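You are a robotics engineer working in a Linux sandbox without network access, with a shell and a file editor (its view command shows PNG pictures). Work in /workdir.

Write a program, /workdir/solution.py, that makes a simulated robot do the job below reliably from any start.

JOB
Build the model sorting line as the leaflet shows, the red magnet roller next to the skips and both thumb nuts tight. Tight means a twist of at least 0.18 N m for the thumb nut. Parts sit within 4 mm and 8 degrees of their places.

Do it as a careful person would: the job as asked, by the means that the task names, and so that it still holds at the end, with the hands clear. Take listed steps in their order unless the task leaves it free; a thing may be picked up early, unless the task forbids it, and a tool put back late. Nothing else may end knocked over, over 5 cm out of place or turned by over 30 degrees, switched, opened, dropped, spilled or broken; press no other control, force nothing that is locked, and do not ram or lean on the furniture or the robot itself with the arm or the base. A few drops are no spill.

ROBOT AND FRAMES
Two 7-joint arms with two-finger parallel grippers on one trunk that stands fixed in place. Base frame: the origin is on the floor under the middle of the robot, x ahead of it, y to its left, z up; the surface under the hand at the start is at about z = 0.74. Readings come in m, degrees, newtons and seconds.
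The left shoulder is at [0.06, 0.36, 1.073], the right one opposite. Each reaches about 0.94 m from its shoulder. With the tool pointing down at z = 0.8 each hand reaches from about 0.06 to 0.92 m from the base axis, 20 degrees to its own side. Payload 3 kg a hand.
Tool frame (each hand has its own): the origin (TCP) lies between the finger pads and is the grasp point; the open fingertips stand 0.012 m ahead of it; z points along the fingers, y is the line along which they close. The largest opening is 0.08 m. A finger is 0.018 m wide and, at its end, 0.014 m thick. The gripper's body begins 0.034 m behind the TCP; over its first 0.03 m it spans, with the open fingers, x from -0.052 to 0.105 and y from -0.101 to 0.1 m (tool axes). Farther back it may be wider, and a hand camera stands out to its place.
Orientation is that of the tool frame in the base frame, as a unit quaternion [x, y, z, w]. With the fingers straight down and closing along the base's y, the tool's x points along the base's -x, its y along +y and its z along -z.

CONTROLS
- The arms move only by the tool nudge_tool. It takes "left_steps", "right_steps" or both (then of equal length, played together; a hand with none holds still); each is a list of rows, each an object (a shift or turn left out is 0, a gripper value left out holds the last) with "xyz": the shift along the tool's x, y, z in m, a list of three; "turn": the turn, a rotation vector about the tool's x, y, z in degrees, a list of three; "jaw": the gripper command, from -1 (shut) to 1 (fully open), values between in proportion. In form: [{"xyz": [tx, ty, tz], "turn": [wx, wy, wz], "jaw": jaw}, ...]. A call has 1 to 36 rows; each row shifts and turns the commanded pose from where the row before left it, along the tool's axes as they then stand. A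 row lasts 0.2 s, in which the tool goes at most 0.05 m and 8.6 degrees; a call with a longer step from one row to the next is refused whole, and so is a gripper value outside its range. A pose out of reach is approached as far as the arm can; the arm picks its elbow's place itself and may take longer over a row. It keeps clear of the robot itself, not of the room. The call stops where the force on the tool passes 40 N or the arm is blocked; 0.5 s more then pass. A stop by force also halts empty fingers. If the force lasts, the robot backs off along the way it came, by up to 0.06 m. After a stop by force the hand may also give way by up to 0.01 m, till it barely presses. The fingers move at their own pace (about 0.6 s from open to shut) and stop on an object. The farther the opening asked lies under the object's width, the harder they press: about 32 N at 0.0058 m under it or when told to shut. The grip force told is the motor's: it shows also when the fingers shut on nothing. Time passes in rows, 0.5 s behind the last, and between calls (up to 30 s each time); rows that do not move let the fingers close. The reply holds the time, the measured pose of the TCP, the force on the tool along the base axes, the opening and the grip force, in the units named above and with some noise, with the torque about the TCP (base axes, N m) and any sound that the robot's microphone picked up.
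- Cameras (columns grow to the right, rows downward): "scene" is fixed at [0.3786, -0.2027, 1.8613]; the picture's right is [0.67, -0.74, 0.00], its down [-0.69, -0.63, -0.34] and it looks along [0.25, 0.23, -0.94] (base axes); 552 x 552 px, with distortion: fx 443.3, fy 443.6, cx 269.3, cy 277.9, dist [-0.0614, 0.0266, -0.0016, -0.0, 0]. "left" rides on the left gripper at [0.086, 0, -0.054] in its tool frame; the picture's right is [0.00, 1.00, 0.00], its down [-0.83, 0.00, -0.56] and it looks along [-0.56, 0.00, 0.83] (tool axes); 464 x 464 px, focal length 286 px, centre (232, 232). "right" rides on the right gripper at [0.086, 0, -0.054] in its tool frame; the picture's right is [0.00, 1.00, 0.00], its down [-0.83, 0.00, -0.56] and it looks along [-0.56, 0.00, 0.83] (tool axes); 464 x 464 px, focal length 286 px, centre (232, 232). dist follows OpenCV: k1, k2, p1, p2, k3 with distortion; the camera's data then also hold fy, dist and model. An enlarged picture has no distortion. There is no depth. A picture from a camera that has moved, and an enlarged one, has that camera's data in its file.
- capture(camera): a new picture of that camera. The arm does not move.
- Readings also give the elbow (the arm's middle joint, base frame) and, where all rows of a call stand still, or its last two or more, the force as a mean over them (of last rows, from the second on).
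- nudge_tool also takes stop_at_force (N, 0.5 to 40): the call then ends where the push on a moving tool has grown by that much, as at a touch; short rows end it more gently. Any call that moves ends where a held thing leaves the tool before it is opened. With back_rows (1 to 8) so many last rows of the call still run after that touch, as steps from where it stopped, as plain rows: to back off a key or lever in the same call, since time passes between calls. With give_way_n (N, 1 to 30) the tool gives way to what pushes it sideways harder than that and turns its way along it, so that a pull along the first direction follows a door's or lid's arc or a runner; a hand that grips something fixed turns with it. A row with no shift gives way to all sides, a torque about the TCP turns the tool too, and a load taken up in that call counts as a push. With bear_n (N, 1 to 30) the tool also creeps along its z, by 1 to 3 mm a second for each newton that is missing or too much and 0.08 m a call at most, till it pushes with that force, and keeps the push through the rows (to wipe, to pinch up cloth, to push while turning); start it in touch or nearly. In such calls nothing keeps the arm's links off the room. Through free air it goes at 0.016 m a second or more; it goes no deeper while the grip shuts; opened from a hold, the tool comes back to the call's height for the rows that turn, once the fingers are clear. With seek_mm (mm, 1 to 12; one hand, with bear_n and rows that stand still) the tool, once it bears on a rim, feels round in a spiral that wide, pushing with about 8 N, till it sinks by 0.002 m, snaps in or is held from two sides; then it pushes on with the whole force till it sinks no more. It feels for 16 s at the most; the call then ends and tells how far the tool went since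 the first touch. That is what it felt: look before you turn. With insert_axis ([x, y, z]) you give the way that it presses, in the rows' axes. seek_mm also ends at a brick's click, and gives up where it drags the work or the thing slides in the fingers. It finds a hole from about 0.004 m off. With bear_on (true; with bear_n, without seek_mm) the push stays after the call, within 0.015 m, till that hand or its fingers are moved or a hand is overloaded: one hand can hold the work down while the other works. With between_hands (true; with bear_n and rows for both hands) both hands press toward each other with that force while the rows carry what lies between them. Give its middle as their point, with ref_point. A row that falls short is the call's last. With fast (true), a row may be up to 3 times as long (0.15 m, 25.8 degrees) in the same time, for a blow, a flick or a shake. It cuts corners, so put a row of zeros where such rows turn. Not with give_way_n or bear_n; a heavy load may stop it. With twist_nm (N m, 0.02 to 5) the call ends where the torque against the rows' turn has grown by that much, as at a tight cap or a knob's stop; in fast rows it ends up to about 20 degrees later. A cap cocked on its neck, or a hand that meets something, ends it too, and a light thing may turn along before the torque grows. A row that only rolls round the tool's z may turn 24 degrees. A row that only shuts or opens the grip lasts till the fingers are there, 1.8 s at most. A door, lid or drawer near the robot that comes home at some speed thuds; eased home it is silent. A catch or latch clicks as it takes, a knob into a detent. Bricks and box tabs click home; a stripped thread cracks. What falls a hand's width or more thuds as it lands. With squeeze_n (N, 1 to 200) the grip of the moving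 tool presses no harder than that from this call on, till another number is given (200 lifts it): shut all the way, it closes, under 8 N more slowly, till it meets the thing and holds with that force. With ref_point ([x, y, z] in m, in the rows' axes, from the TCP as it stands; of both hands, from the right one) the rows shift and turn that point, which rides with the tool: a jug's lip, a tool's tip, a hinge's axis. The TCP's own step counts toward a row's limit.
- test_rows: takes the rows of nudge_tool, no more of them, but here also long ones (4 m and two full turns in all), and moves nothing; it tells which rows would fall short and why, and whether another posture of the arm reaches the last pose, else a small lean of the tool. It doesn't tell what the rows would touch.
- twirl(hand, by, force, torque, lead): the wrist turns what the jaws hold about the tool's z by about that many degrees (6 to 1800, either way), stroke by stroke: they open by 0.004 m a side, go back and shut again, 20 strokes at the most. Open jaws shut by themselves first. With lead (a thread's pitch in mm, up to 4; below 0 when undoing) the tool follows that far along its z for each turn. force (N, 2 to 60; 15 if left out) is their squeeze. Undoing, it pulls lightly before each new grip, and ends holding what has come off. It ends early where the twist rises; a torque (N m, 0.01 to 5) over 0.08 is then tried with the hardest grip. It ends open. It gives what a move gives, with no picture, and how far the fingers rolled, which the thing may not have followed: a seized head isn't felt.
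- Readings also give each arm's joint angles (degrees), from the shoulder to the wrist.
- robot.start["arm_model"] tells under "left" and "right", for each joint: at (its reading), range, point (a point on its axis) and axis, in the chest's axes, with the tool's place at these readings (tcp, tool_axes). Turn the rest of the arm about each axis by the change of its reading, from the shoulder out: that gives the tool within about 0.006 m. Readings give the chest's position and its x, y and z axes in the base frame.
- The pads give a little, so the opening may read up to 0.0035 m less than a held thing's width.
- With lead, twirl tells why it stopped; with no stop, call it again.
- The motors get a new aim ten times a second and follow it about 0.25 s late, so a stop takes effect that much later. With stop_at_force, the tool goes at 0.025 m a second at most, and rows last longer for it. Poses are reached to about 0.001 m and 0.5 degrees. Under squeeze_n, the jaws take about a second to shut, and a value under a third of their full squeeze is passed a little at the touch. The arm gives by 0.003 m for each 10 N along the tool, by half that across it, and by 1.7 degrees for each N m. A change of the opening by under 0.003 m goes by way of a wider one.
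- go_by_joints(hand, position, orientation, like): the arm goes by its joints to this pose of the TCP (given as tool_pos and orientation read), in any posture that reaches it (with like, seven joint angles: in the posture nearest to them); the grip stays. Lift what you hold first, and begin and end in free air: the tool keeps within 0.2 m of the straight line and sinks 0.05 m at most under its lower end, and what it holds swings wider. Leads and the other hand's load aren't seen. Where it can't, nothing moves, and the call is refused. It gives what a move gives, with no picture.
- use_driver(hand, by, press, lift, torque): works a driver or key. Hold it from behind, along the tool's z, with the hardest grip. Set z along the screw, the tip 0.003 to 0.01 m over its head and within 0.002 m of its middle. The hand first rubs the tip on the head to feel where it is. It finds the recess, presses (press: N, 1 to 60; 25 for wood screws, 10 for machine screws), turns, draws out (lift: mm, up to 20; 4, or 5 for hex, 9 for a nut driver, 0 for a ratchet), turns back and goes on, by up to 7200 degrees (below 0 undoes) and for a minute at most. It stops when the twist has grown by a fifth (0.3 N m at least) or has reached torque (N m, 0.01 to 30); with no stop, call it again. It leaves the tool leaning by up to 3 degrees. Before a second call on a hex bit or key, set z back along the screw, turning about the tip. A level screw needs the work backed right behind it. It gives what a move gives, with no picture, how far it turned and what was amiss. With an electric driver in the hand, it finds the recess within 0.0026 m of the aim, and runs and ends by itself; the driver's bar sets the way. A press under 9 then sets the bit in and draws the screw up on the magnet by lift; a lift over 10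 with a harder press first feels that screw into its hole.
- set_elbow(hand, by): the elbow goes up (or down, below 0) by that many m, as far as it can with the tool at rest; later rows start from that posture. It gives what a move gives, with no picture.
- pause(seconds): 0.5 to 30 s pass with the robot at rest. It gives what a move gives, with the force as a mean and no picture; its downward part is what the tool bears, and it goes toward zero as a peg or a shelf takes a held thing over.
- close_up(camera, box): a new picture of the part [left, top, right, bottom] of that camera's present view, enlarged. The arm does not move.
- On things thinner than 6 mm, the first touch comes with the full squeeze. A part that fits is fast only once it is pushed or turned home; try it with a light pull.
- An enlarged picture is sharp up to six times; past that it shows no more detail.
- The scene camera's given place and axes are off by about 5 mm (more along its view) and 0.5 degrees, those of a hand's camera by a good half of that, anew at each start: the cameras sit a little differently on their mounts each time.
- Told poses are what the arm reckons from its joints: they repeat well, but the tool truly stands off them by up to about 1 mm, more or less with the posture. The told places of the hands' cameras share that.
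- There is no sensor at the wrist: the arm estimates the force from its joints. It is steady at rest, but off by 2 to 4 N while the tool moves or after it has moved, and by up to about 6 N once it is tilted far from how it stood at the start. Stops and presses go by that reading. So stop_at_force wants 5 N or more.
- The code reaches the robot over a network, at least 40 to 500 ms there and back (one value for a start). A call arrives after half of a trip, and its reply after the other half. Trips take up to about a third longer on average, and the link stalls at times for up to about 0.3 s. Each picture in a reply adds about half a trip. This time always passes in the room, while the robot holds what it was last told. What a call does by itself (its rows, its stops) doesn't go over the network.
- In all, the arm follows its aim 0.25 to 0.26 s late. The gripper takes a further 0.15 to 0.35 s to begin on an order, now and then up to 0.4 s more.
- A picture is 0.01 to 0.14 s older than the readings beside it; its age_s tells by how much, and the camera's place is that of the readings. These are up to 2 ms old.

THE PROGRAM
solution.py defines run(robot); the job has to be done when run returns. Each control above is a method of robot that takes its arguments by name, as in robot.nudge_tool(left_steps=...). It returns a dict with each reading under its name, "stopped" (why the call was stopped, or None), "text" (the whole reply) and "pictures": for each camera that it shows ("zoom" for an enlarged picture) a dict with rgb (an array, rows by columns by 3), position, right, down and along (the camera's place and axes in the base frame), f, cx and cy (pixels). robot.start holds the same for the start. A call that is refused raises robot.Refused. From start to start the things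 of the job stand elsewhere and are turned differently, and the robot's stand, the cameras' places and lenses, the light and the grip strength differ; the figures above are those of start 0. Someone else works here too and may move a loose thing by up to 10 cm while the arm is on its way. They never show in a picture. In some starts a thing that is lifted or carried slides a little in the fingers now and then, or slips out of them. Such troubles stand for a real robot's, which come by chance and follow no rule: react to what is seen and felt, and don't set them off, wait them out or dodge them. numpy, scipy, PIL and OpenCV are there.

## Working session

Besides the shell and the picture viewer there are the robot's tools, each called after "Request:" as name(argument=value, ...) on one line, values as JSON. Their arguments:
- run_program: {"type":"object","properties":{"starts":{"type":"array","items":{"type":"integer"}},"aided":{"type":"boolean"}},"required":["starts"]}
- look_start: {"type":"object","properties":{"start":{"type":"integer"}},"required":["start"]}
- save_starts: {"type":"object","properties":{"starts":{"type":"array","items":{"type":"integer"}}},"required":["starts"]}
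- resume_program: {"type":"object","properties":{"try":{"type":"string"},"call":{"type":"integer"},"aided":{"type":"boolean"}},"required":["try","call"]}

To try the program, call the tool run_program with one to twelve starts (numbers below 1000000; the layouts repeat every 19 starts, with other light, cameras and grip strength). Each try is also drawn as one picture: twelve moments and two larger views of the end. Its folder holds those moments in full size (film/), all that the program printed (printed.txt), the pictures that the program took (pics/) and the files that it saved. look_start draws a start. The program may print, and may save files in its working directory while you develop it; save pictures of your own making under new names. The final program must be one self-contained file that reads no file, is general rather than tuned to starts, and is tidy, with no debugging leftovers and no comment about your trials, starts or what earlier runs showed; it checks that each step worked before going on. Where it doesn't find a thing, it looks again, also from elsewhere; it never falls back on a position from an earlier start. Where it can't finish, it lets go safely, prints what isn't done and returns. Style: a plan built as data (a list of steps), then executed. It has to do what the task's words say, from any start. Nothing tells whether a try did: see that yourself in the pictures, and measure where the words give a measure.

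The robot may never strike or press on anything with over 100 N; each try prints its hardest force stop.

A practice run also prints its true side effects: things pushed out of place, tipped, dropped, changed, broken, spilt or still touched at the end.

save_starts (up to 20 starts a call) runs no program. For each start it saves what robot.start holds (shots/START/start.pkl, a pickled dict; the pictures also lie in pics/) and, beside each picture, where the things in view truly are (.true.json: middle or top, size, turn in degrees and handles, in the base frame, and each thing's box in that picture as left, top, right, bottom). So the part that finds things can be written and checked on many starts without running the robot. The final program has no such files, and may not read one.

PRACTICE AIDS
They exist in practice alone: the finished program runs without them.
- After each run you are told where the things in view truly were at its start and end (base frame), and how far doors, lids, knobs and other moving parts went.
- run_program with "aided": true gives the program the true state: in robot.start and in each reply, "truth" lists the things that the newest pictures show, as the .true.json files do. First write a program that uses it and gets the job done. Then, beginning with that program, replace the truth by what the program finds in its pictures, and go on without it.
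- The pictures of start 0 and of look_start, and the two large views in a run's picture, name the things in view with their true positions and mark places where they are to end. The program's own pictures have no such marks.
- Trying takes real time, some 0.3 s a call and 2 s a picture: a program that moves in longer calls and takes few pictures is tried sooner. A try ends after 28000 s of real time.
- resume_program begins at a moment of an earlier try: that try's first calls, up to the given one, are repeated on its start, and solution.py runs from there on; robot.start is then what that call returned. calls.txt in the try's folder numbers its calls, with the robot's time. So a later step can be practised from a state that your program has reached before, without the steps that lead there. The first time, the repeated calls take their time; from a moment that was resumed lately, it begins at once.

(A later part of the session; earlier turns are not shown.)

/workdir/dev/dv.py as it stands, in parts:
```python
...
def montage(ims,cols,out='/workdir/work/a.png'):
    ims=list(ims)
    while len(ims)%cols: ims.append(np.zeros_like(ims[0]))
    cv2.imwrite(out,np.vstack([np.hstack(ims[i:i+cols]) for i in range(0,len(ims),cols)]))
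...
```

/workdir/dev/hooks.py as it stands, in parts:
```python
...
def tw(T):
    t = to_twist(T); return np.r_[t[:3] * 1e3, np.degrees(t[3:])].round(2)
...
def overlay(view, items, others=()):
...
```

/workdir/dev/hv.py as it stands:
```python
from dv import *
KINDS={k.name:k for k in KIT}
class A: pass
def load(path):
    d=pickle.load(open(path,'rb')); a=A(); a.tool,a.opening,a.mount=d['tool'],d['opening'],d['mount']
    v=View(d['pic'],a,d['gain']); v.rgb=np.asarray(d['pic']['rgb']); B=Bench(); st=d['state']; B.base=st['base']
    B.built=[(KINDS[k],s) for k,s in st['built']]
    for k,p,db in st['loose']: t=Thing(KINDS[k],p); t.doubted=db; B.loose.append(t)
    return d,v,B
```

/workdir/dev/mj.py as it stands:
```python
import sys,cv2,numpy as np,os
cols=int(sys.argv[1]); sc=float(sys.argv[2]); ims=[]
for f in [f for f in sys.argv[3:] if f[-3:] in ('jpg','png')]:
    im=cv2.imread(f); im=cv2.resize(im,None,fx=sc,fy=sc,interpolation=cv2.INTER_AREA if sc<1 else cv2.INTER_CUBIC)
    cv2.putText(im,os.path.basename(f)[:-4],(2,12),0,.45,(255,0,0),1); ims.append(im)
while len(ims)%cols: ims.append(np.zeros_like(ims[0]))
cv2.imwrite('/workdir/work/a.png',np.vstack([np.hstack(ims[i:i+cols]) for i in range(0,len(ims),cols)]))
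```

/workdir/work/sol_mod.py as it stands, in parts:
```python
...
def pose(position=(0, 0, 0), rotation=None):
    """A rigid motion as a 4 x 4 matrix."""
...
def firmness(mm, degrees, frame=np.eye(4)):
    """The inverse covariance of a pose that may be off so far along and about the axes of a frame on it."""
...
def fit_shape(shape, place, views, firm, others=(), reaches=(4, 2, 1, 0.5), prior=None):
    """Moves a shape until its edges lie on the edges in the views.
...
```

Request:
run_program(starts=[3,5,7,9])

```text
start 3: the program ran to its end; ended at 123 s after 82 calls; force stops 0; side effects: none; picture: runs/016_start3/film.png
truly, at the start (base frame, m): side frame middle [0.722, 0.325, 0.779], turned -90.0 degrees; pillar middle [0.765, -0.26, 0.79], turned -90.0 degrees; green skip middle [0.721, -0.109, 0.768], turned -155.0 degrees; side frame middle [0.778, 0.325, 0.779], turned -90.0 degrees; pillar middle [0.765, -0.32, 0.79], turned -90.0 degrees; yellow skip middle [0.662, -0.206, 0.768], turned 50.0 degrees; roller middle [0.625, 0.404, 0.762], turned -90.0 degrees; roller middle [0.625, 0.324, 0.762], turned -90.0 degrees; roller middle [0.625, 0.284, 0.762], turned -90.0 degrees; roller middle [0.625, 0.244, 0.762], turned -90.0 degrees; magnet roller middle [0.625, 0.364, 0.762], turned -90.0 degrees; feed chute middle [0.761, -0.387, 0.79], turned -98.0 degrees; camera bridge middle [0.496, -0.203, 0.757], turned 150.0 degrees; thumb nut middle [0.6, -0.185, 0.756], turned -90.0 degrees; thumb nut middle [0.6, -0.255, 0.756], turned -90.0 degrees; orange t-shirt middle [0.604, 0.607, 0.77], its own corners (two of the hem, then the upper outer ends) [[0.636, 0.618, 0.748], [0.61, 0.625, 0.741], [0.546, 0.693, 0.741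], [0.631, 0.507, 0.742]], the middle of its top edge [0.56, 0.59, 0.742], 22% lying open
truly, at the end (base frame, m): side frame middle [0.722, 0.325, 0.779], turned -90.0 degrees; pillar middle [0.765, -0.26, 0.79], turned -90.0 degrees; green skip middle [0.721, -0.109, 0.768], turned -155.0 degrees; side frame middle [0.778, 0.325, 0.779], turned -90.0 degrees; pillar middle [0.765, -0.32, 0.79], turned -90.0 degrees; yellow skip middle [0.633, -0.092, 0.774], turned 90.0 degrees; roller middle [0.625, 0.404, 0.762], turned -90.0 degrees; roller middle [0.625, 0.324, 0.762], turned -90.0 degrees; roller middle [0.625, 0.284, 0.762], turned -90.0 degrees; roller middle [0.625, 0.244, 0.762], turned -90.0 degrees; magnet roller middle [0.625, 0.364, 0.762], turned -90.0 degrees; feed chute middle [0.761, -0.387, 0.79], turned -98.0 degrees; camera bridge middle [0.496, -0.203, 0.757], turned 150.0 degrees; thumb nut middle [0.6, -0.185, 0.756], turned -90.0 degrees; sorting line board middle [0.66, 0.04, 0.753], turned -90.0 degrees; sorting line base middle [0.6, 0.033, 0.809], turned -90.0 degrees
the green skip is not where it was
the green skip is not where it was
the green skip is not where it was

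start 5: the program ran to its end; ended at 78 s after 69 calls; force stops 0; side effects: none; picture: runs/016_start5/film.png
truly, at the start (base frame, m): side frame middle [0.722, 0.275, 0.779], turned -90.0 degrees; pillar middle [0.765, -0.31, 0.79], turned -90.0 degrees; green skip middle [0.68, -0.235, 0.768], turned -90.0 degrees; side frame middle [0.778, 0.275, 0.779], turned -90.0 degrees; pillar middle [0.765, -0.37, 0.79], turned -90.0 degrees; yellow skip middle [0.68, -0.31, 0.768], turned -90.0 degrees; roller middle [0.625, 0.354, 0.762], turned -90.0 degrees; roller middle [0.625, 0.274, 0.762], turned -90.0 degrees; roller middle [0.625, 0.234, 0.762], turned -90.0 degrees; roller middle [0.625, 0.194, 0.762], turned -90.0 degrees; magnet roller middle [0.625, 0.314, 0.762], turned -90.0 degrees; feed chute middle [0.842, -0.31, 0.79], turned -171.0 degrees; camera bridge middle [0.645, -0.377, 0.767], turned -90.0 degrees; thumb nut middle [0.543, -0.225, 0.756], turned -151.0 degrees; thumb nut middle [0.541, -0.288, 0.756], turned -35.0 degrees; orange t-shirt middle [0.604, 0.557, 0.77], its own corners (two of the hem, then the upper outer ends) [[0.636, 0.568, 0.748], [0.61, 0.575, 0.741], [0.546, 0.643, 0.741], [0.631, 0.457, 0.742]], the middle of its top edge [0.56, 0.54, 0.742], 22% lying open
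truly, at the end (base frame, m): side frame middle [0.722, 0.275, 0.779], turned -90.0 degrees; pillar middle [0.765, -0.31, 0.79], turned -90.0 degrees; green skip middle [0.68, -0.235, 0.768], turned -90.0 degrees; side frame middle [0.778, 0.275, 0.779], turned -90.0 degrees; pillar middle [0.765, -0.37, 0.79], turned -90.0 degrees; yellow skip middle [0.634, -0.142, 0.774], turned -90.0 degrees; roller middle [0.625, 0.354, 0.762], turned -90.0 degrees; roller middle [0.625, 0.274, 0.762], turned -90.0 degrees; roller middle [0.625, 0.234, 0.762], turned -90.0 degrees; roller middle [0.625, 0.194, 0.762], turned -90.0 degrees; magnet roller middle [0.625, 0.314, 0.762], turned -90.0 degrees; feed chute middle [0.842, -0.31, 0.79], turned -171.0 degrees; camera bridge middle [0.645, -0.377, 0.767], turned -90.0 degrees; thumb nut middle [0.543, -0.225, 0.756], turned -151.0 degrees; thumb nut middle [0.541, -0.288, 0.756], turned -35.0 degrees; sorting line base middle [0.6, -0.017, 0.809], turned -90.0 degrees
the green skip is not where it was
no green skip can be taken
no green skip can be taken

start 7: the program ran to its end; ended at 285 s after 194 calls; force stops 0; side effects: line nut1 is still touched; picture: runs/016_start7/film.png
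truly, at the start (base frame, m): side frame middle [0.722, 0.325, 0.779], turned -90.0 degrees; pillar middle [0.765, -0.26, 0.79], turned -90.0 degrees; green skip middle [0.68, -0.185, 0.768], turned -90.0 degrees; side frame middle [0.778, 0.325, 0.779], turned -90.0 degrees; pillar middle [0.765, -0.32, 0.79], turned -90.0 degrees; yellow skip middle [0.665, -0.261, 0.768], turned 46.0 degrees; roller middle [0.625, 0.405, 0.762], turned -90.0 degrees; roller middle [0.625, 0.325, 0.762], turned -90.0 degrees; roller middle [0.625, 0.285, 0.762], turned -90.0 degrees; roller middle [0.625, 0.245, 0.762], turned -90.0 degrees; magnet roller middle [0.625, 0.365, 0.762], turned -90.0 degrees; feed chute middle [0.729, -0.091, 0.798], turned -31.0 degrees; camera bridge middle [0.802, -0.409, 0.755], turned -112.0 degrees; thumb nut middle [0.517, -0.161, 0.756], turned 97.0 degrees; thumb nut middle [0.514, -0.281, 0.756], turned -87.0 degrees; sorting line base middle [0.6, 0.033, 0.809], turned -90.0 degrees
truly, at the end (base frame, m): side frame middle [0.722, 0.325, 0.779], turned -90.0 degrees; green skip middle [0.567, -0.091, 0.774], turned -90.0 degrees; side frame middle [0.778, 0.325, 0.779], turned -90.0 degrees; pillar middle [0.655, 0.059, 0.806], turned -82.0 degrees; yellow skip middle [0.633, -0.091, 0.774], turned 90.0 degrees; roller middle [0.625, 0.405, 0.762], turned -90.0 degrees; roller middle [0.625, 0.325, 0.762], turned -90.0 degrees; roller middle [0.625, 0.285, 0.762], turned -90.0 degrees; roller middle [0.625, 0.245, 0.762], turned -90.0 degrees; magnet roller middle [0.625, 0.365, 0.762], turned -90.0 degrees; feed chute middle [0.6, 0.161, 0.804], turned -90.0 degrees; camera bridge middle [0.598, 0.059, 0.859], turned -90.0 degrees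; thumb nut middle [0.655, 0.059, 0.873], turned -90.0 degrees; sorting line board middle [0.66, 0.04, 0.753], turned -90.0 degrees; sorting line base middle [0.599, 0.034, 0.809], turned -90.0 degrees; sorting line leaflet middle [0.932, 0.033, 0.873], turned -89.0 degrees

start 9: the program ran to its end; ended at 85 s after 73 calls; force stops 0; side effects: none; picture: runs/016_start9/film.png
truly, at the start (base frame, m): side frame middle [0.772, 0.325, 0.779], turned -90.0 degrees; pillar middle [0.815, -0.26, 0.79], turned -90.0 degrees; green skip middle [0.712, -0.186, 0.768], turned -112.0 degrees; side frame middle [0.828, 0.325, 0.779], turned -90.0 degrees; pillar middle [0.815, -0.32, 0.79], turned -90.0 degrees; yellow skip middle [0.73, -0.26, 0.768], turned -90.0 degrees; roller middle [0.675, 0.405, 0.762], turned -90.0 degrees; roller middle [0.675, 0.325, 0.762], turned -90.0 degrees; roller middle [0.675, 0.285, 0.762], turned -90.0 degrees; roller middle [0.675, 0.245, 0.762], turned -90.0 degrees; magnet roller middle [0.675, 0.365, 0.762], turned -90.0 degrees; feed chute middle [0.903, -0.262, 0.79], turned 121.0 degrees; camera bridge middle [0.695, -0.327, 0.767], turned -90.0 degrees; thumb nut middle [0.585, -0.156, 0.756], turned 61.0 degrees; thumb nut middle [0.574, -0.212, 0.756], turned 159.0 degrees; orange t-shirt middle [0.654, 0.607, 0.77], its own corners (two of the hem, then the upper outer ends) [[0.686, 0.618, 0.748], [0.66, 0.625, 0.741], [0.595, 0.693, 0.741], [0.681, 0.507, 0.742]], the middle of its top edge [0.61, 0.59, 0.742], 22% lying open
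truly, at the end (base frame, m): side frame middle [0.772, 0.325, 0.779], turned -90.0 degrees; pillar middle [0.815, -0.26, 0.79], turned -90.0 degrees; green skip middle [0.712, -0.186, 0.768], turned -112.0 degrees; side frame middle [0.828, 0.325, 0.779], turned -90.0 degrees; pillar middle [0.815, -0.32, 0.79], turned -90.0 degrees; yellow skip middle [0.683, -0.092, 0.774], turned -90.0 degrees; roller middle [0.675, 0.405, 0.762], turned -90.0 degrees; roller middle [0.675, 0.325, 0.762], turned -90.0 degrees; roller middle [0.675, 0.285, 0.762], turned -90.0 degrees; roller middle [0.675, 0.245, 0.762], turned -90.0 degrees; magnet roller middle [0.675, 0.365, 0.762], turned -90.0 degrees; feed chute middle [0.903, -0.262, 0.79], turned 121.0 degrees; camera bridge middle [0.695, -0.327, 0.767], turned -90.0 degrees; thumb nut middle [0.585, -0.156, 0.756], turned 61.0 degrees; thumb nut middle [0.574, -0.212, 0.756], turned 159.0 degrees; sorting line base middle [0.65, 0.033, 0.809], turned -90.0 degrees
the green skip is not where it was
the green skip is not where it was
the green skip is not where it was
```

```bash
cd /workdir && for s in 3 5 9; do echo "== $s"; grep -v "^ \|^$\|Traceback" runs/016_start$s/log.txt | cut -c1-250 | tail -22; done
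```

```text
== 3
[38] TAKE right yellow skip [  61.5  -238.66    5.19] grasp [ 0.  0. 36.] x [-1.  0.  0.] z [ 0.  0. -1.] cpu 14 real 69 sim 49.8
[41] examine yellow skip change [-0.33 -0.76 -0.03 -0.43  0.45  0.07] support 0.96
[44]   glide off [ 0.28 -0.21  0.38] [ 0.24  0.13 -0.25] dF [1.1 0.4 0.1] 
[48] held yellow skip change(tool) [-0.06 -0.    0.52  0.32 -1.46 -0.17] support 0.78 opening 0.0434
[51] held yellow skip change(tool) [-0.11  0.09 -0.23 -0.21  1.17  0.04] support 0.73 opening 0.0434
[52] base [-0.13 -0.06  0.34 -0.05 -0.   -0.14] support 0.98
[54]   move 1 calls off [ 0.23 -0.06  0.59] [-0.17  0.06 -0.09]
[55]   glide off [ 0.13 -0.06  1.09] [ 0.28 -0.06 -0.09] dF [-0.5 -0.6  1.8] 
[60] sight yellow skip off [-1.06 -0.01  0.22] 0.3 support 0.92
[60] TAKE right green skip [ 121.69 -141.08    4.68] grasp [ 0.  0. 36.] x [-1.  0.  0.] z [ 0.  0. -1.] cpu 17 real 108 sim 80.5
[64] SETBACK the green skip is not where it was
[64] examine green skip change [0. 0. 0. 0. 0. 0.] support 0.5
[68] SETBACK the green skip is not where it was
[68] examine green skip change [0. 0. 0. 0. 0. 0.] support 0.45
[71] scan right 1.3s 2 pics 
[78] scan right 1.0s 2 pics +green skip [ 121.63 -140.93    5.19] tilt 0
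[78] TAKE right green skip [ 121.63 -140.93    5.19] grasp [ 0.  0. 36.] x [-1.  0.  0.] z [ 0.  0. -1.] cpu 23 real 149 sim 115.1
[82] SETBACK the green skip is not where it was
[82] examine green skip change [0. 0. 0. 0. 0. 0.] support 0.54
[82] SETBACK gave up
<run_path>.Setback: gave up
[82] END cpu 24 real 158
== 5
[14] left mount [ 0.53  1.59 -1.7   0.11  0.08  0.02] base [600.19 -17.25 764.24  -0.     0.     0.15] 0.92
[26] scan left 5.2s 10 pics +side frame [178.51 292.94  14.3 ] tilt 0; +side frame [122.33 292.93  14.55] tilt 0; +red magnet roller [ 25.21 332.3   -2.94] tilt 0; +black roller [ 25.44 211.8   -2.81] tilt 0; +black roller [ 25.28 251.92  -2.69] tilt
[37] scan right 4.5s 9 pics +yellow skip [  80.08 -292.69    5.19] tilt 0; +green skip [  80.6  -217.7     5.42] tilt 1; +feed chute [ 242.45 -293.27   26.46] tilt 0; +pillar [ 164.61 -352.59   27.52] tilt 0; +pillar [ 164.35 -292.61   27.54] tilt 0;
[37] TAKE right yellow skip [  80.08 -292.69    5.19] grasp [ 0.  0. 36.] x [-1.  0.  0.] z [ 0.  0. -1.] cpu 14 real 65 sim 38.4
[40] examine yellow skip change [-0.21 -1.1  -0.09 -0.59 -0.01 -0.31] support 0.95
[43]   glide off [ 0.42  0.44 -0.72] [ 0.04 -0.02  0.08] dF [-1.3 -0.4  1.6] 
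[47] held yellow skip change(tool) [-0.05 -0.1   0.61 -0.16 -0.19 -0.11] support 0.82 opening 0.0433
[50] held yellow skip change(tool) [ 0.24  0.05 -0.14 -0.26  0.1   0.08] support 0.82 opening 0.0433
[51] base [ 0.34 -0.26  0.07 -0.   -0.01 -0.09] support 0.99
[53]   move 1 calls off [ 0.03 -0.58 -0.47] [ 0.08  0.03 -0.03]
[54]   glide off [0.93 0.72 1.63] [-0.04  0.15 -0.03] dF [-0.3 -1.4  3.2] 
[59] sight yellow skip off [0.85 0.74 0.48] 0.8 support 0.96
[59] TAKE right green skip [  80.61 -217.31    5.33] grasp [ 0.  0. 36.] x [-1.  0.  0.] z [ 0.  0. -1.] cpu 16 real 101 sim 70.0
[63] SETBACK the green skip is not where it was
[63] examine green skip change [0. 0. 0. 0. 0. 0.] support 0.48
[66] examine green skip change [-0.56 -0.03 -0.12 -0.02  0.47  0.1 ] support 0.74
[66] SETBACK no green skip can be taken
[69] examine green skip change [ 0.26  0.05  0.35 -0.19  0.22 -0.  ] support 0.69
[69] SETBACK no green skip can be taken
[69] SETBACK gave up
<run_path>.Setback: gave up
[69] END cpu 19 real 114
== 9
[36] scan right 4.6s 9 pics +yellow skip [  80.87 -292.92    5.14] tilt 0; +feed chute [ 253.36 -295.28   26.47] tilt 0; +pillar [ 165.5  -292.77   27.56] tilt 0; +pillar [ 166.   -352.72   27.52] tilt 0; +camera bridge [  48.76 -361.69    0.56] tilt
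[39] scan right 0.9s 2 pics +green skip [  62.99 -219.97    7.87] tilt 3
[39] TAKE right yellow skip [  80.87 -292.92    5.14] grasp [ 0.   20.65 37.  ] x [1. 0. 0.] z [ 0.  0. -1.] cpu 14 real 67 sim 46.8
[42] examine yellow skip change [ 0.77  0.11  0.23 -0.78  0.08 -0.11] support 0.96
[45]   glide off [-0.27 -0.39 -0.16] [-0.12  0.34 -0.11] dF [ 1.5 -0.5 -1.3] 
[49] held yellow skip change(tool) [-0.3  -0.05  1.65 -0.3  -0.29  0.05] support 0.89 opening 0.0025
[52] held yellow skip change(tool) [ 0.42 -0.07 -0.28  0.27  0.11  0.08] support 0.87 opening 0.0025
[53] base [ 0.53  0.58  0.05 -0.03  0.04 -0.04] support 0.99
[55]   move 1 calls off [0.05 0.14 0.23] [0.06 0.12 0.02]
[56]   glide off [-0.52 -0.05  1.53] [0.06 0.12 0.02] dF [-1.6  0.2  2.6] 
[61] sight yellow skip off [ 0.42 -0.4  -0.41] 1.0 support 0.95
[61] TAKE right green skip [  62.61 -220.51    7.75] grasp [ 0.  0. 36.] x [-1.  0.  0.] z [ 0.  0. -1.] cpu 15 real 102 sim 72.4
[65] SETBACK the green skip is not where it was
[65] examine green skip change [0. 0. 0. 0. 0. 0.] support 0.69
[69] SETBACK the green skip is not where it was
[69] examine green skip change [0. 0. 0. 0. 0. 0.] support 0.37
[69] TAKE right green skip [  58.18 -217.22    9.99] grasp [ 0.  0. 36.] x [-1.  0.  0.] z [ 0.  0. -1.] cpu 18 real 114 sim 78.9
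[73] SETBACK the green skip is not where it was
[73] examine green skip change [0. 0. 0. 0. 0. 0.] support 0.49
[73] SETBACK gave up
<run_path>.Setback: gave up
[73] END cpu 20 real 120
```

```bash
cd /workdir && cut -c1-200 runs/016_start7/log.txt | tail -105
```

```text
[7] right mount [ 1.79  0.5  -0.99  0.09 -0.19 -0.13] base [600.06  33.37 763.61  -0.     0.    -0.07] 0.96
[14] left mount [-2.52 -0.4   7.31  0.13 -0.06  0.06] base [600.04  33.25 763.28   0.     0.     0.26] 0.89
[25] scan left 5.1s 9 pics +side frame [177.59 292.81  14.6 ] tilt 0; +side frame [121.48 292.47  14.86] tilt 0; +red magnet roller [ 24.09 331.38  -2.32] tilt 0; +black roller [ 24.76 211.1   -1.85] 
[36] scan right 5.1s 9 pics +yellow skip [  64.8  -293.96    5.59] tilt 0; +green skip [  79.7  -218.37    6.01] tilt 0; +feed chute [ 130.06 -123.43   34.47] tilt 0; +pillar [ 164.83 -352.84   27.62]
[39] scan right 0.6s 2 pics +camera bridge [ 202.6  -442.6    -7.48] tilt 0
[39] TAKE right yellow skip [  64.8  -293.96    5.59] grasp [ 0.   20.65 37.  ] x [-1.  0.  0.] z [ 0.  0. -1.] cpu 15 real 73 sim 52.3
[42] examine yellow skip change [-0.51 -0.85 -0.28 -0.87  0.19 -0.01] support 0.96
[45]   glide off [ 0.17  0.11 -0.08] [-0.11 -0.15 -0.21] dF [ 0.   0.1 -0.2] 
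[49] held yellow skip change(tool) [-0.25 -0.04  1.65 -0.08 -0.11 -0.13] support 0.9 opening 0.0024
[52] held yellow skip change(tool) [ 0.07 -0.01 -0.11 -0.41  0.23  0.31] support 0.87 opening 0.0024
[53] base [-0.11 -0.57  0.33 -0.04 -0.06  0.08] support 0.98
[55]   move 1 calls off [-0.31  0.05  0.11] [ 0.08 -0.28  0.38]
[56]   glide off [0.69 0.59 1.11] [-0.04 -0.05 -0.08] dF [ 0.1 -0.1  4. ] 
[61] sight yellow skip off [ 0.1   0.63 -0.33] 0.9 support 0.97
[61] TAKE right green skip [  79.5  -217.93    5.44] grasp [25.6  0.  37. ] x [0. 1. 0.] z [ 0.  0. -1.] cpu 17 real 111 sim 81.8
[64] examine green skip change [-0.06  0.34  0.04  0.4   1.17  0.14] support 0.8
[67]   glide off [-0.23 -0.05 -0.16] [-0.39 -0.01 -0.08] dF [-0.9  0.7 -0.4] 
[71] held green skip change(tool) [-0.29  0.01  2.5   0.2  -0.67 -0.07] support 0.92 opening 0.0024
[74] held green skip change(tool) [-0.16 -0.1   0.14 -0.27 -0.05 -0.19] support 0.9 opening 0.0024
[75] base [ 0.06 -0.44  0.24  0.03 -0.01  0.12] support 0.84
[77]   move 1 calls off [ 0.17  0.18 -0.03] [-0.28  0.24  0.37]
[78]   glide off [0.27 0.34 1.27] [ 0.13 -0.   -0.11] dF [-0.6  0.3  2.9] 
[83] sight green skip off [ 0.23  0.1  -0.26] 0.5 support 0.95
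[83] TAKE right feed chute [ 129.75 -123.23   34.27] grasp [ 0.  2. 79.] x [ 0. -1.  0.] z [ 0.  0. -1.] cpu 19 real 152 sim 111.7
[86] examine feed chute change [-1.44  0.35  0.11  0.08  0.41 -0.4 ] support 0.89
[90]   glide off [ 0.09 -0.43 -0.63] [ 0.24  0.24 -0.08] dF [ 0.3 -1.   0.8] 
[94] held feed chute change(tool) [-0.01 -0.01  0.15 -0.1   0.18  0.1 ] support 0.76 opening 0.0496
[97] held feed chute change(tool) [-0.25 -0.02  0.11 -0.04  0.32  0.03] support 0.94 opening 0.0496
[98] base [ 0.07 -0.19  0.17  0.05 -0.03  0.05] support 0.99
[100]   move 1 calls off [ 0.24  0.44 -0.14] [-0.07  0.01  0.05]
[101]   glide off [ 0.59 -0.1   9.66] [-0.07  0.17  0.05] dF [-0.1  0.2 -1.4] stopped in row 7 
[102]   press {} [ 0.1  0.3 -7.9] [-2.7 -3.2  8.4] 
[107] sight feed chute off [ 0.21 -0.21  0.66] 0.8 support 0.97
[107] TAKE right pillar [ 164.48 -352.77   27.66] grasp [ 0.  0. 81.] x [0. 1. 0.] z [ 0.  0. -1.] cpu 22 real 205 sim 145.7
[110] examine pillar change [-0.06 -0.33 -0.14 -0.01 -0.18 -0.14] support 1.0
[113]   glide off [-0.41 -0.27  0.4 ] [-0.13  0.    0.3 ] dF [ 0.1 -0.9  0.5] 
[117] held pillar change(tool) [-1.52 -0.15  1.24  0.1   0.23  0.19] support 0.98 opening 0.0184
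[120] held pillar change(tool) [ 0.88  0.12 -0.28  0.   -0.46 -0.04] support 0.98 opening 0.018
[121] base [ 0.12  0.04 -0.11  0.07 -0.04  0.  ] support 0.98
[123]   move 1 calls off [ 0.15  0.04 -0.42] [ 0.07 -0.18  0.04]
[124]   glide off [-0.15 -0.09  0.18] [-0.16  0.23  0.04] dF [-0.6 -0.2 -1.1] 
[125]   glide off [ 0.05 -0.06  0.08] [ 0.07 -0.18  0.04] dF [ 0.9 -0.4  1.4] 
[126]   glide off [0.55 0.01 1.98] [ 0.07 -0.18  0.04] dF [-0.6 -0.5  2.8] 
[131] sight pillar off [ 0.25 -0.01  1.26] 0.2 support 0.99
[131] TAKE right pillar [ 164.76 -292.98   28.04] grasp [ 0.  0. 81.] x [0. 1. 0.] z [ 0.  0. -1.] cpu 23 real 264 sim 184.0
[134] examine pillar change [ 0.11 -0.04  0.2   0.02 -0.09 -0.14] support 0.95
[137]   glide off [-0.59 -0.2  -0.6 ] [ 0.09 -0.22 -0.13] dF [-1.2  0.6  1. ] 
[141] held pillar change(tool) [-1.04 -0.08  0.41  0.28  0.46  0.08] support 1.0 opening 0.0189
[144] held pillar change(tool) [-0.48  0.11  0.28  0.    0.21  0.12] support 1.0 opening 0.0189
[145] base [ 0.28  0.19  0.2   0.04 -0.07  0.06] support 0.93
[147]   move 1 calls off [-0.14 -0.24  0.17] [ 0.06 -0.26 -0.17]
[148]   glide off [ 0.05  0.02 -0.03] [-0.2   0.26  0.3 ] dF [ 0.1 -0.4 -0.5] 
[149]   glide off [ 0.68  0.74 -0.03] [ 0.03 -0.15 -0.06] dF [-0.5 -0.1  0.6] 
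[150]   glide off [0.47 0.6  1.67] [-0.08 -0.18 -0.06] dF [-0.8 -1.   3.7] 
[155] sight pillar off [-0.72  0.11  1.53] 0.2 support 1.0
[155] TAKE right camera bridge [ 201.88 -442.99   -7.6 ] grasp [ 0.  0. 22.] x [-1.  0.  0.] z [ 0.  0. -1.] cpu 25 real 321 sim 221.1
[158] examine camera bridge change [-0.59 -0.33  0.11 -0.02  0.03  0.1 ] support 0.95
[161]   glide off [0.3  0.21 0.05] [ 0.02 -0.14  0.  ] dF [ 0.4 -0.5 -1.4] 
[164] held camera bridge change(tool) [-0.92 -0.05  1.42  0.09  0.21  0.04] support 0.84 opening 0.0235
[166] held camera bridge change(tool) [ 0.03 -0.05  0.   -0.15 -0.01  0.01] support 0.82 opening 0.0235
[167] base [ 0.45  0.41  0.09  0.04  0.02 -0.19] support 0.92
[169]   move 1 calls off [ 0.27 -0.03  0.36] [-0.21 -0.17 -0.14]
[170]   glide off [ 0.26 -0.26  0.66] [-0.21 -0.28 -0.14] dF [ 3.3 -2.1  1.1] 
[171]   glide off [-0.32  0.14  1.26] [0.13 0.18 0.2 ] dF [-0.5 -0.4  2.6] 
[172]   glide off [-0.01  0.61  0.66] [ 0.13  0.18 -0.25] dF [-3.4  0.3  2.9] 
[177] sight camera bridge off [-1.    0.52 -0.97] 0.2 support 0.94
[177] TAKE right thumb nut [ -84.9  -314.62   -7.09] grasp [ 0.   0.  16.5] x [-0.97 -0.26  0.  ] z [ 0.  0. -1.] cpu 27 real 369 sim 258.0
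[180] examine thumb nut change [ 0.07 -0.34 -0.65 -0.07 -0.   -0.09] support 0.95
[183]   glide off [0.84 0.06 0.1 ] [-0.12  0.02  0.18] dF [-0.6 -0.7 -0.5] 
[187] held thumb nut change(tool) [-0.01 -0.06  0.41 -0.29  0.24  0.12] support 1.0 opening 0.0282
[190] held thumb nut change(tool) [ 0.12 -0.01 -0.11 -0.07  0.27  0.07] support 0.88 opening 0.0282
[191] base [-0.88  0.78 -0.07  0.02 -0.01  0.08] support 0.99
[193]   move 1 calls off [0.36 0.07 0.15] [-0.04 -0.25 -0.15]
[193] NUT hover right 23.1 [655.24  59.23 873.35 -23.74 177.86  -0.42]
[194]   glide off [ 0.16 -0.13  0.15] [-0.04 -0.25 -0.15] dF [0.7 0.2 0.6] 
[194] NUT contact 8.84675702404747 [ 1.6  0.2 -0.2]
[194] END cpu 29 real 406
```

```bash
cd /workdir && ls runs/016_start{3,5,9}/dbg/*_6[0-9]_*.jpg; python3 dev/mj.py 3 1 $(ls runs/016_start3/dbg/*_64_*.jpg runs/016_start5/dbg/*_63_*.jpg runs/016_start5/dbg/*_66_exam*.jpg runs/016_start9/dbg/*_65_*.jpg | head -6)
```

```text
runs/016_start3/dbg/027_60_sight.jpg
runs/016_start3/dbg/028_64_found.jpg
runs/016_start3/dbg/029_64_examine.jpg
runs/016_start3/dbg/030_68_reject.jpg
runs/016_start3/dbg/031_68_examine.jpg
runs/016_start5/dbg/028_63_found.jpg
runs/016_start5/dbg/029_63_examine.jpg
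runs/016_start5/dbg/030_66_examine.jpg
runs/016_start5/dbg/031_69_examine.jpg
runs/016_start9/dbg/028_61_sight.jpg
runs/016_start9/dbg/029_65_found.jpg
runs/016_start9/dbg/030_65_examine.jpg
runs/016_start9/dbg/031_69_found.jpg
runs/016_start9/dbg/032_69_examine.jpg
```

View /workdir/work/a.png

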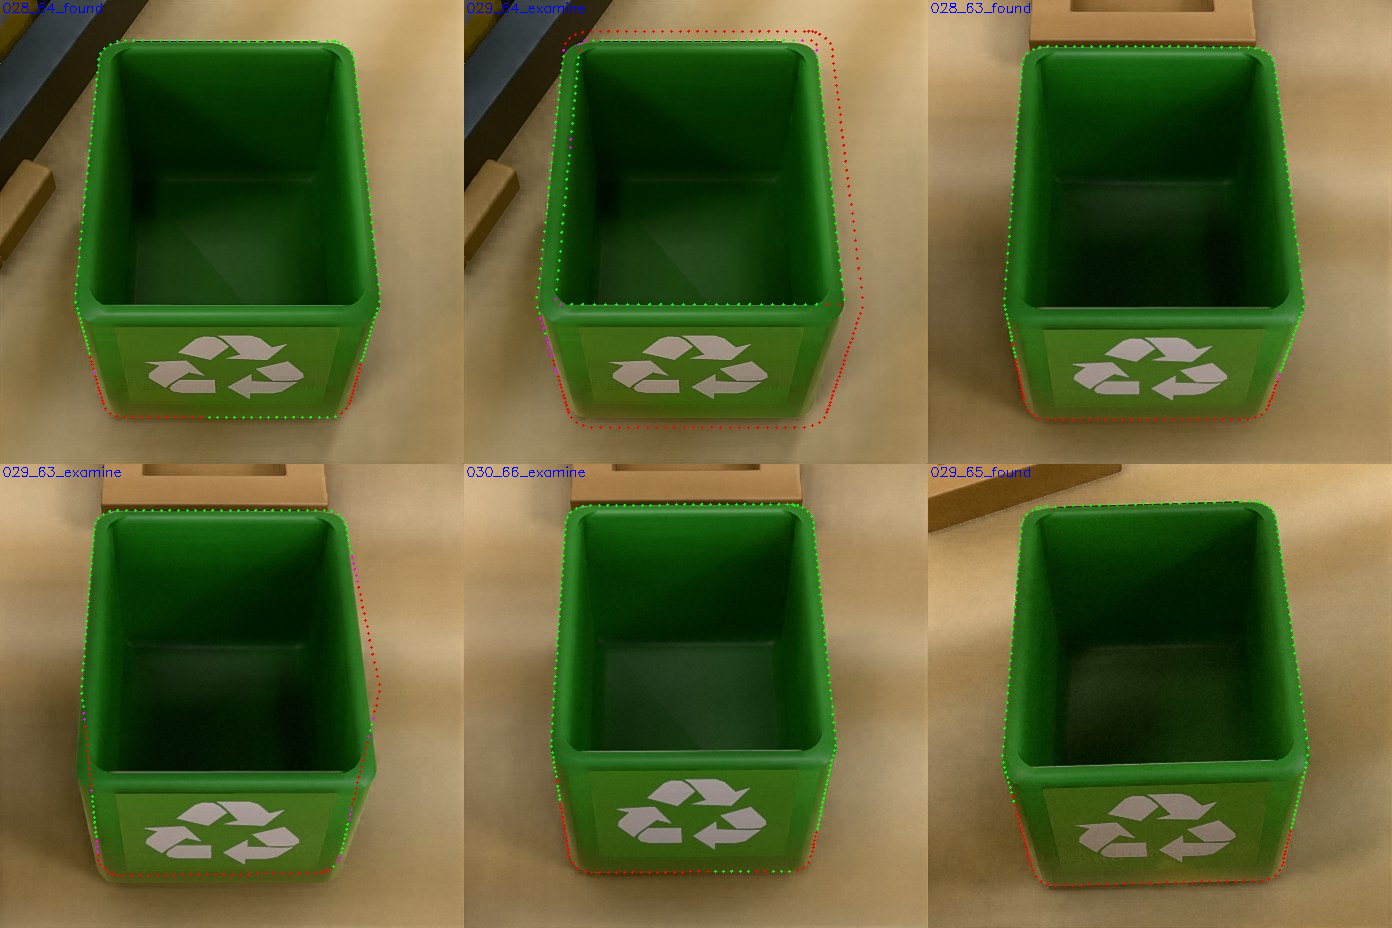

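```bash
cd /workdir && cat > dev/t_a.py <<'EOF'
from hv import *
ims=[]
for f in ['016_start3/dbg/029_64_examine','016_start5/dbg/029_63_examine','016_start9/dbg/030_65_examine']:
    d,v,B=load('/workdir/runs/'+f+'.pkl'); k=KINDS[d['kind']]; p=d['place']
    print(f, tw(p), [ (tw(t.place),t.doubted) for t in B.loose if t.kind is k])
    ims.append(overlay(v,[(k.shape,p)]))
    fit=fit_shape(k.shape,p,[v],firmness(3,3,pose(k.shape.centre)),[])
    print(tw(fit.place),fit.support,fit.evidence)
    ims.append(overlay(v,[(k.shape,fit.place)]))
montage(ims[::2]+ims[1::2],3)
EOF
cd dev && python3 t_a.py
```

```text
016_start3/dbg/029_64_examine [ 721.16 -108.72  748.41   -0.28   -0.35  114.72] [(array([ 721.26, -109.37,  788.92,  151.8 ,  -96.55,   -0.07]), False)]
[ 724.13 -112.68  754.33   -0.71    0.33  114.98] 0.5007779792639446 0.0005536483357976296
016_start5/dbg/029_63_examine [ 680.66 -234.42  749.05   -0.63   -0.48   -0.13] [(array([ 679.62, -234.79,  789.32,   -0.22,  179.73,    0.53]), False)]
[ 677.58 -234.96  754.78    1.12   -1.43    0.63] 0.35715156042092333 -0.1024575266894242
016_start9/dbg/030_65_examine [ 713.04 -188.24  751.09   -3.77   -1.14  156.08] [(array([ 712.23, -186.43,  788.74, -176.15,   35.69,    0.17]), False)]
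[ 707.62 -185.81  754.13    0.86   -0.16  157.13] 0.5180828077326787 0.012818600367957789
```

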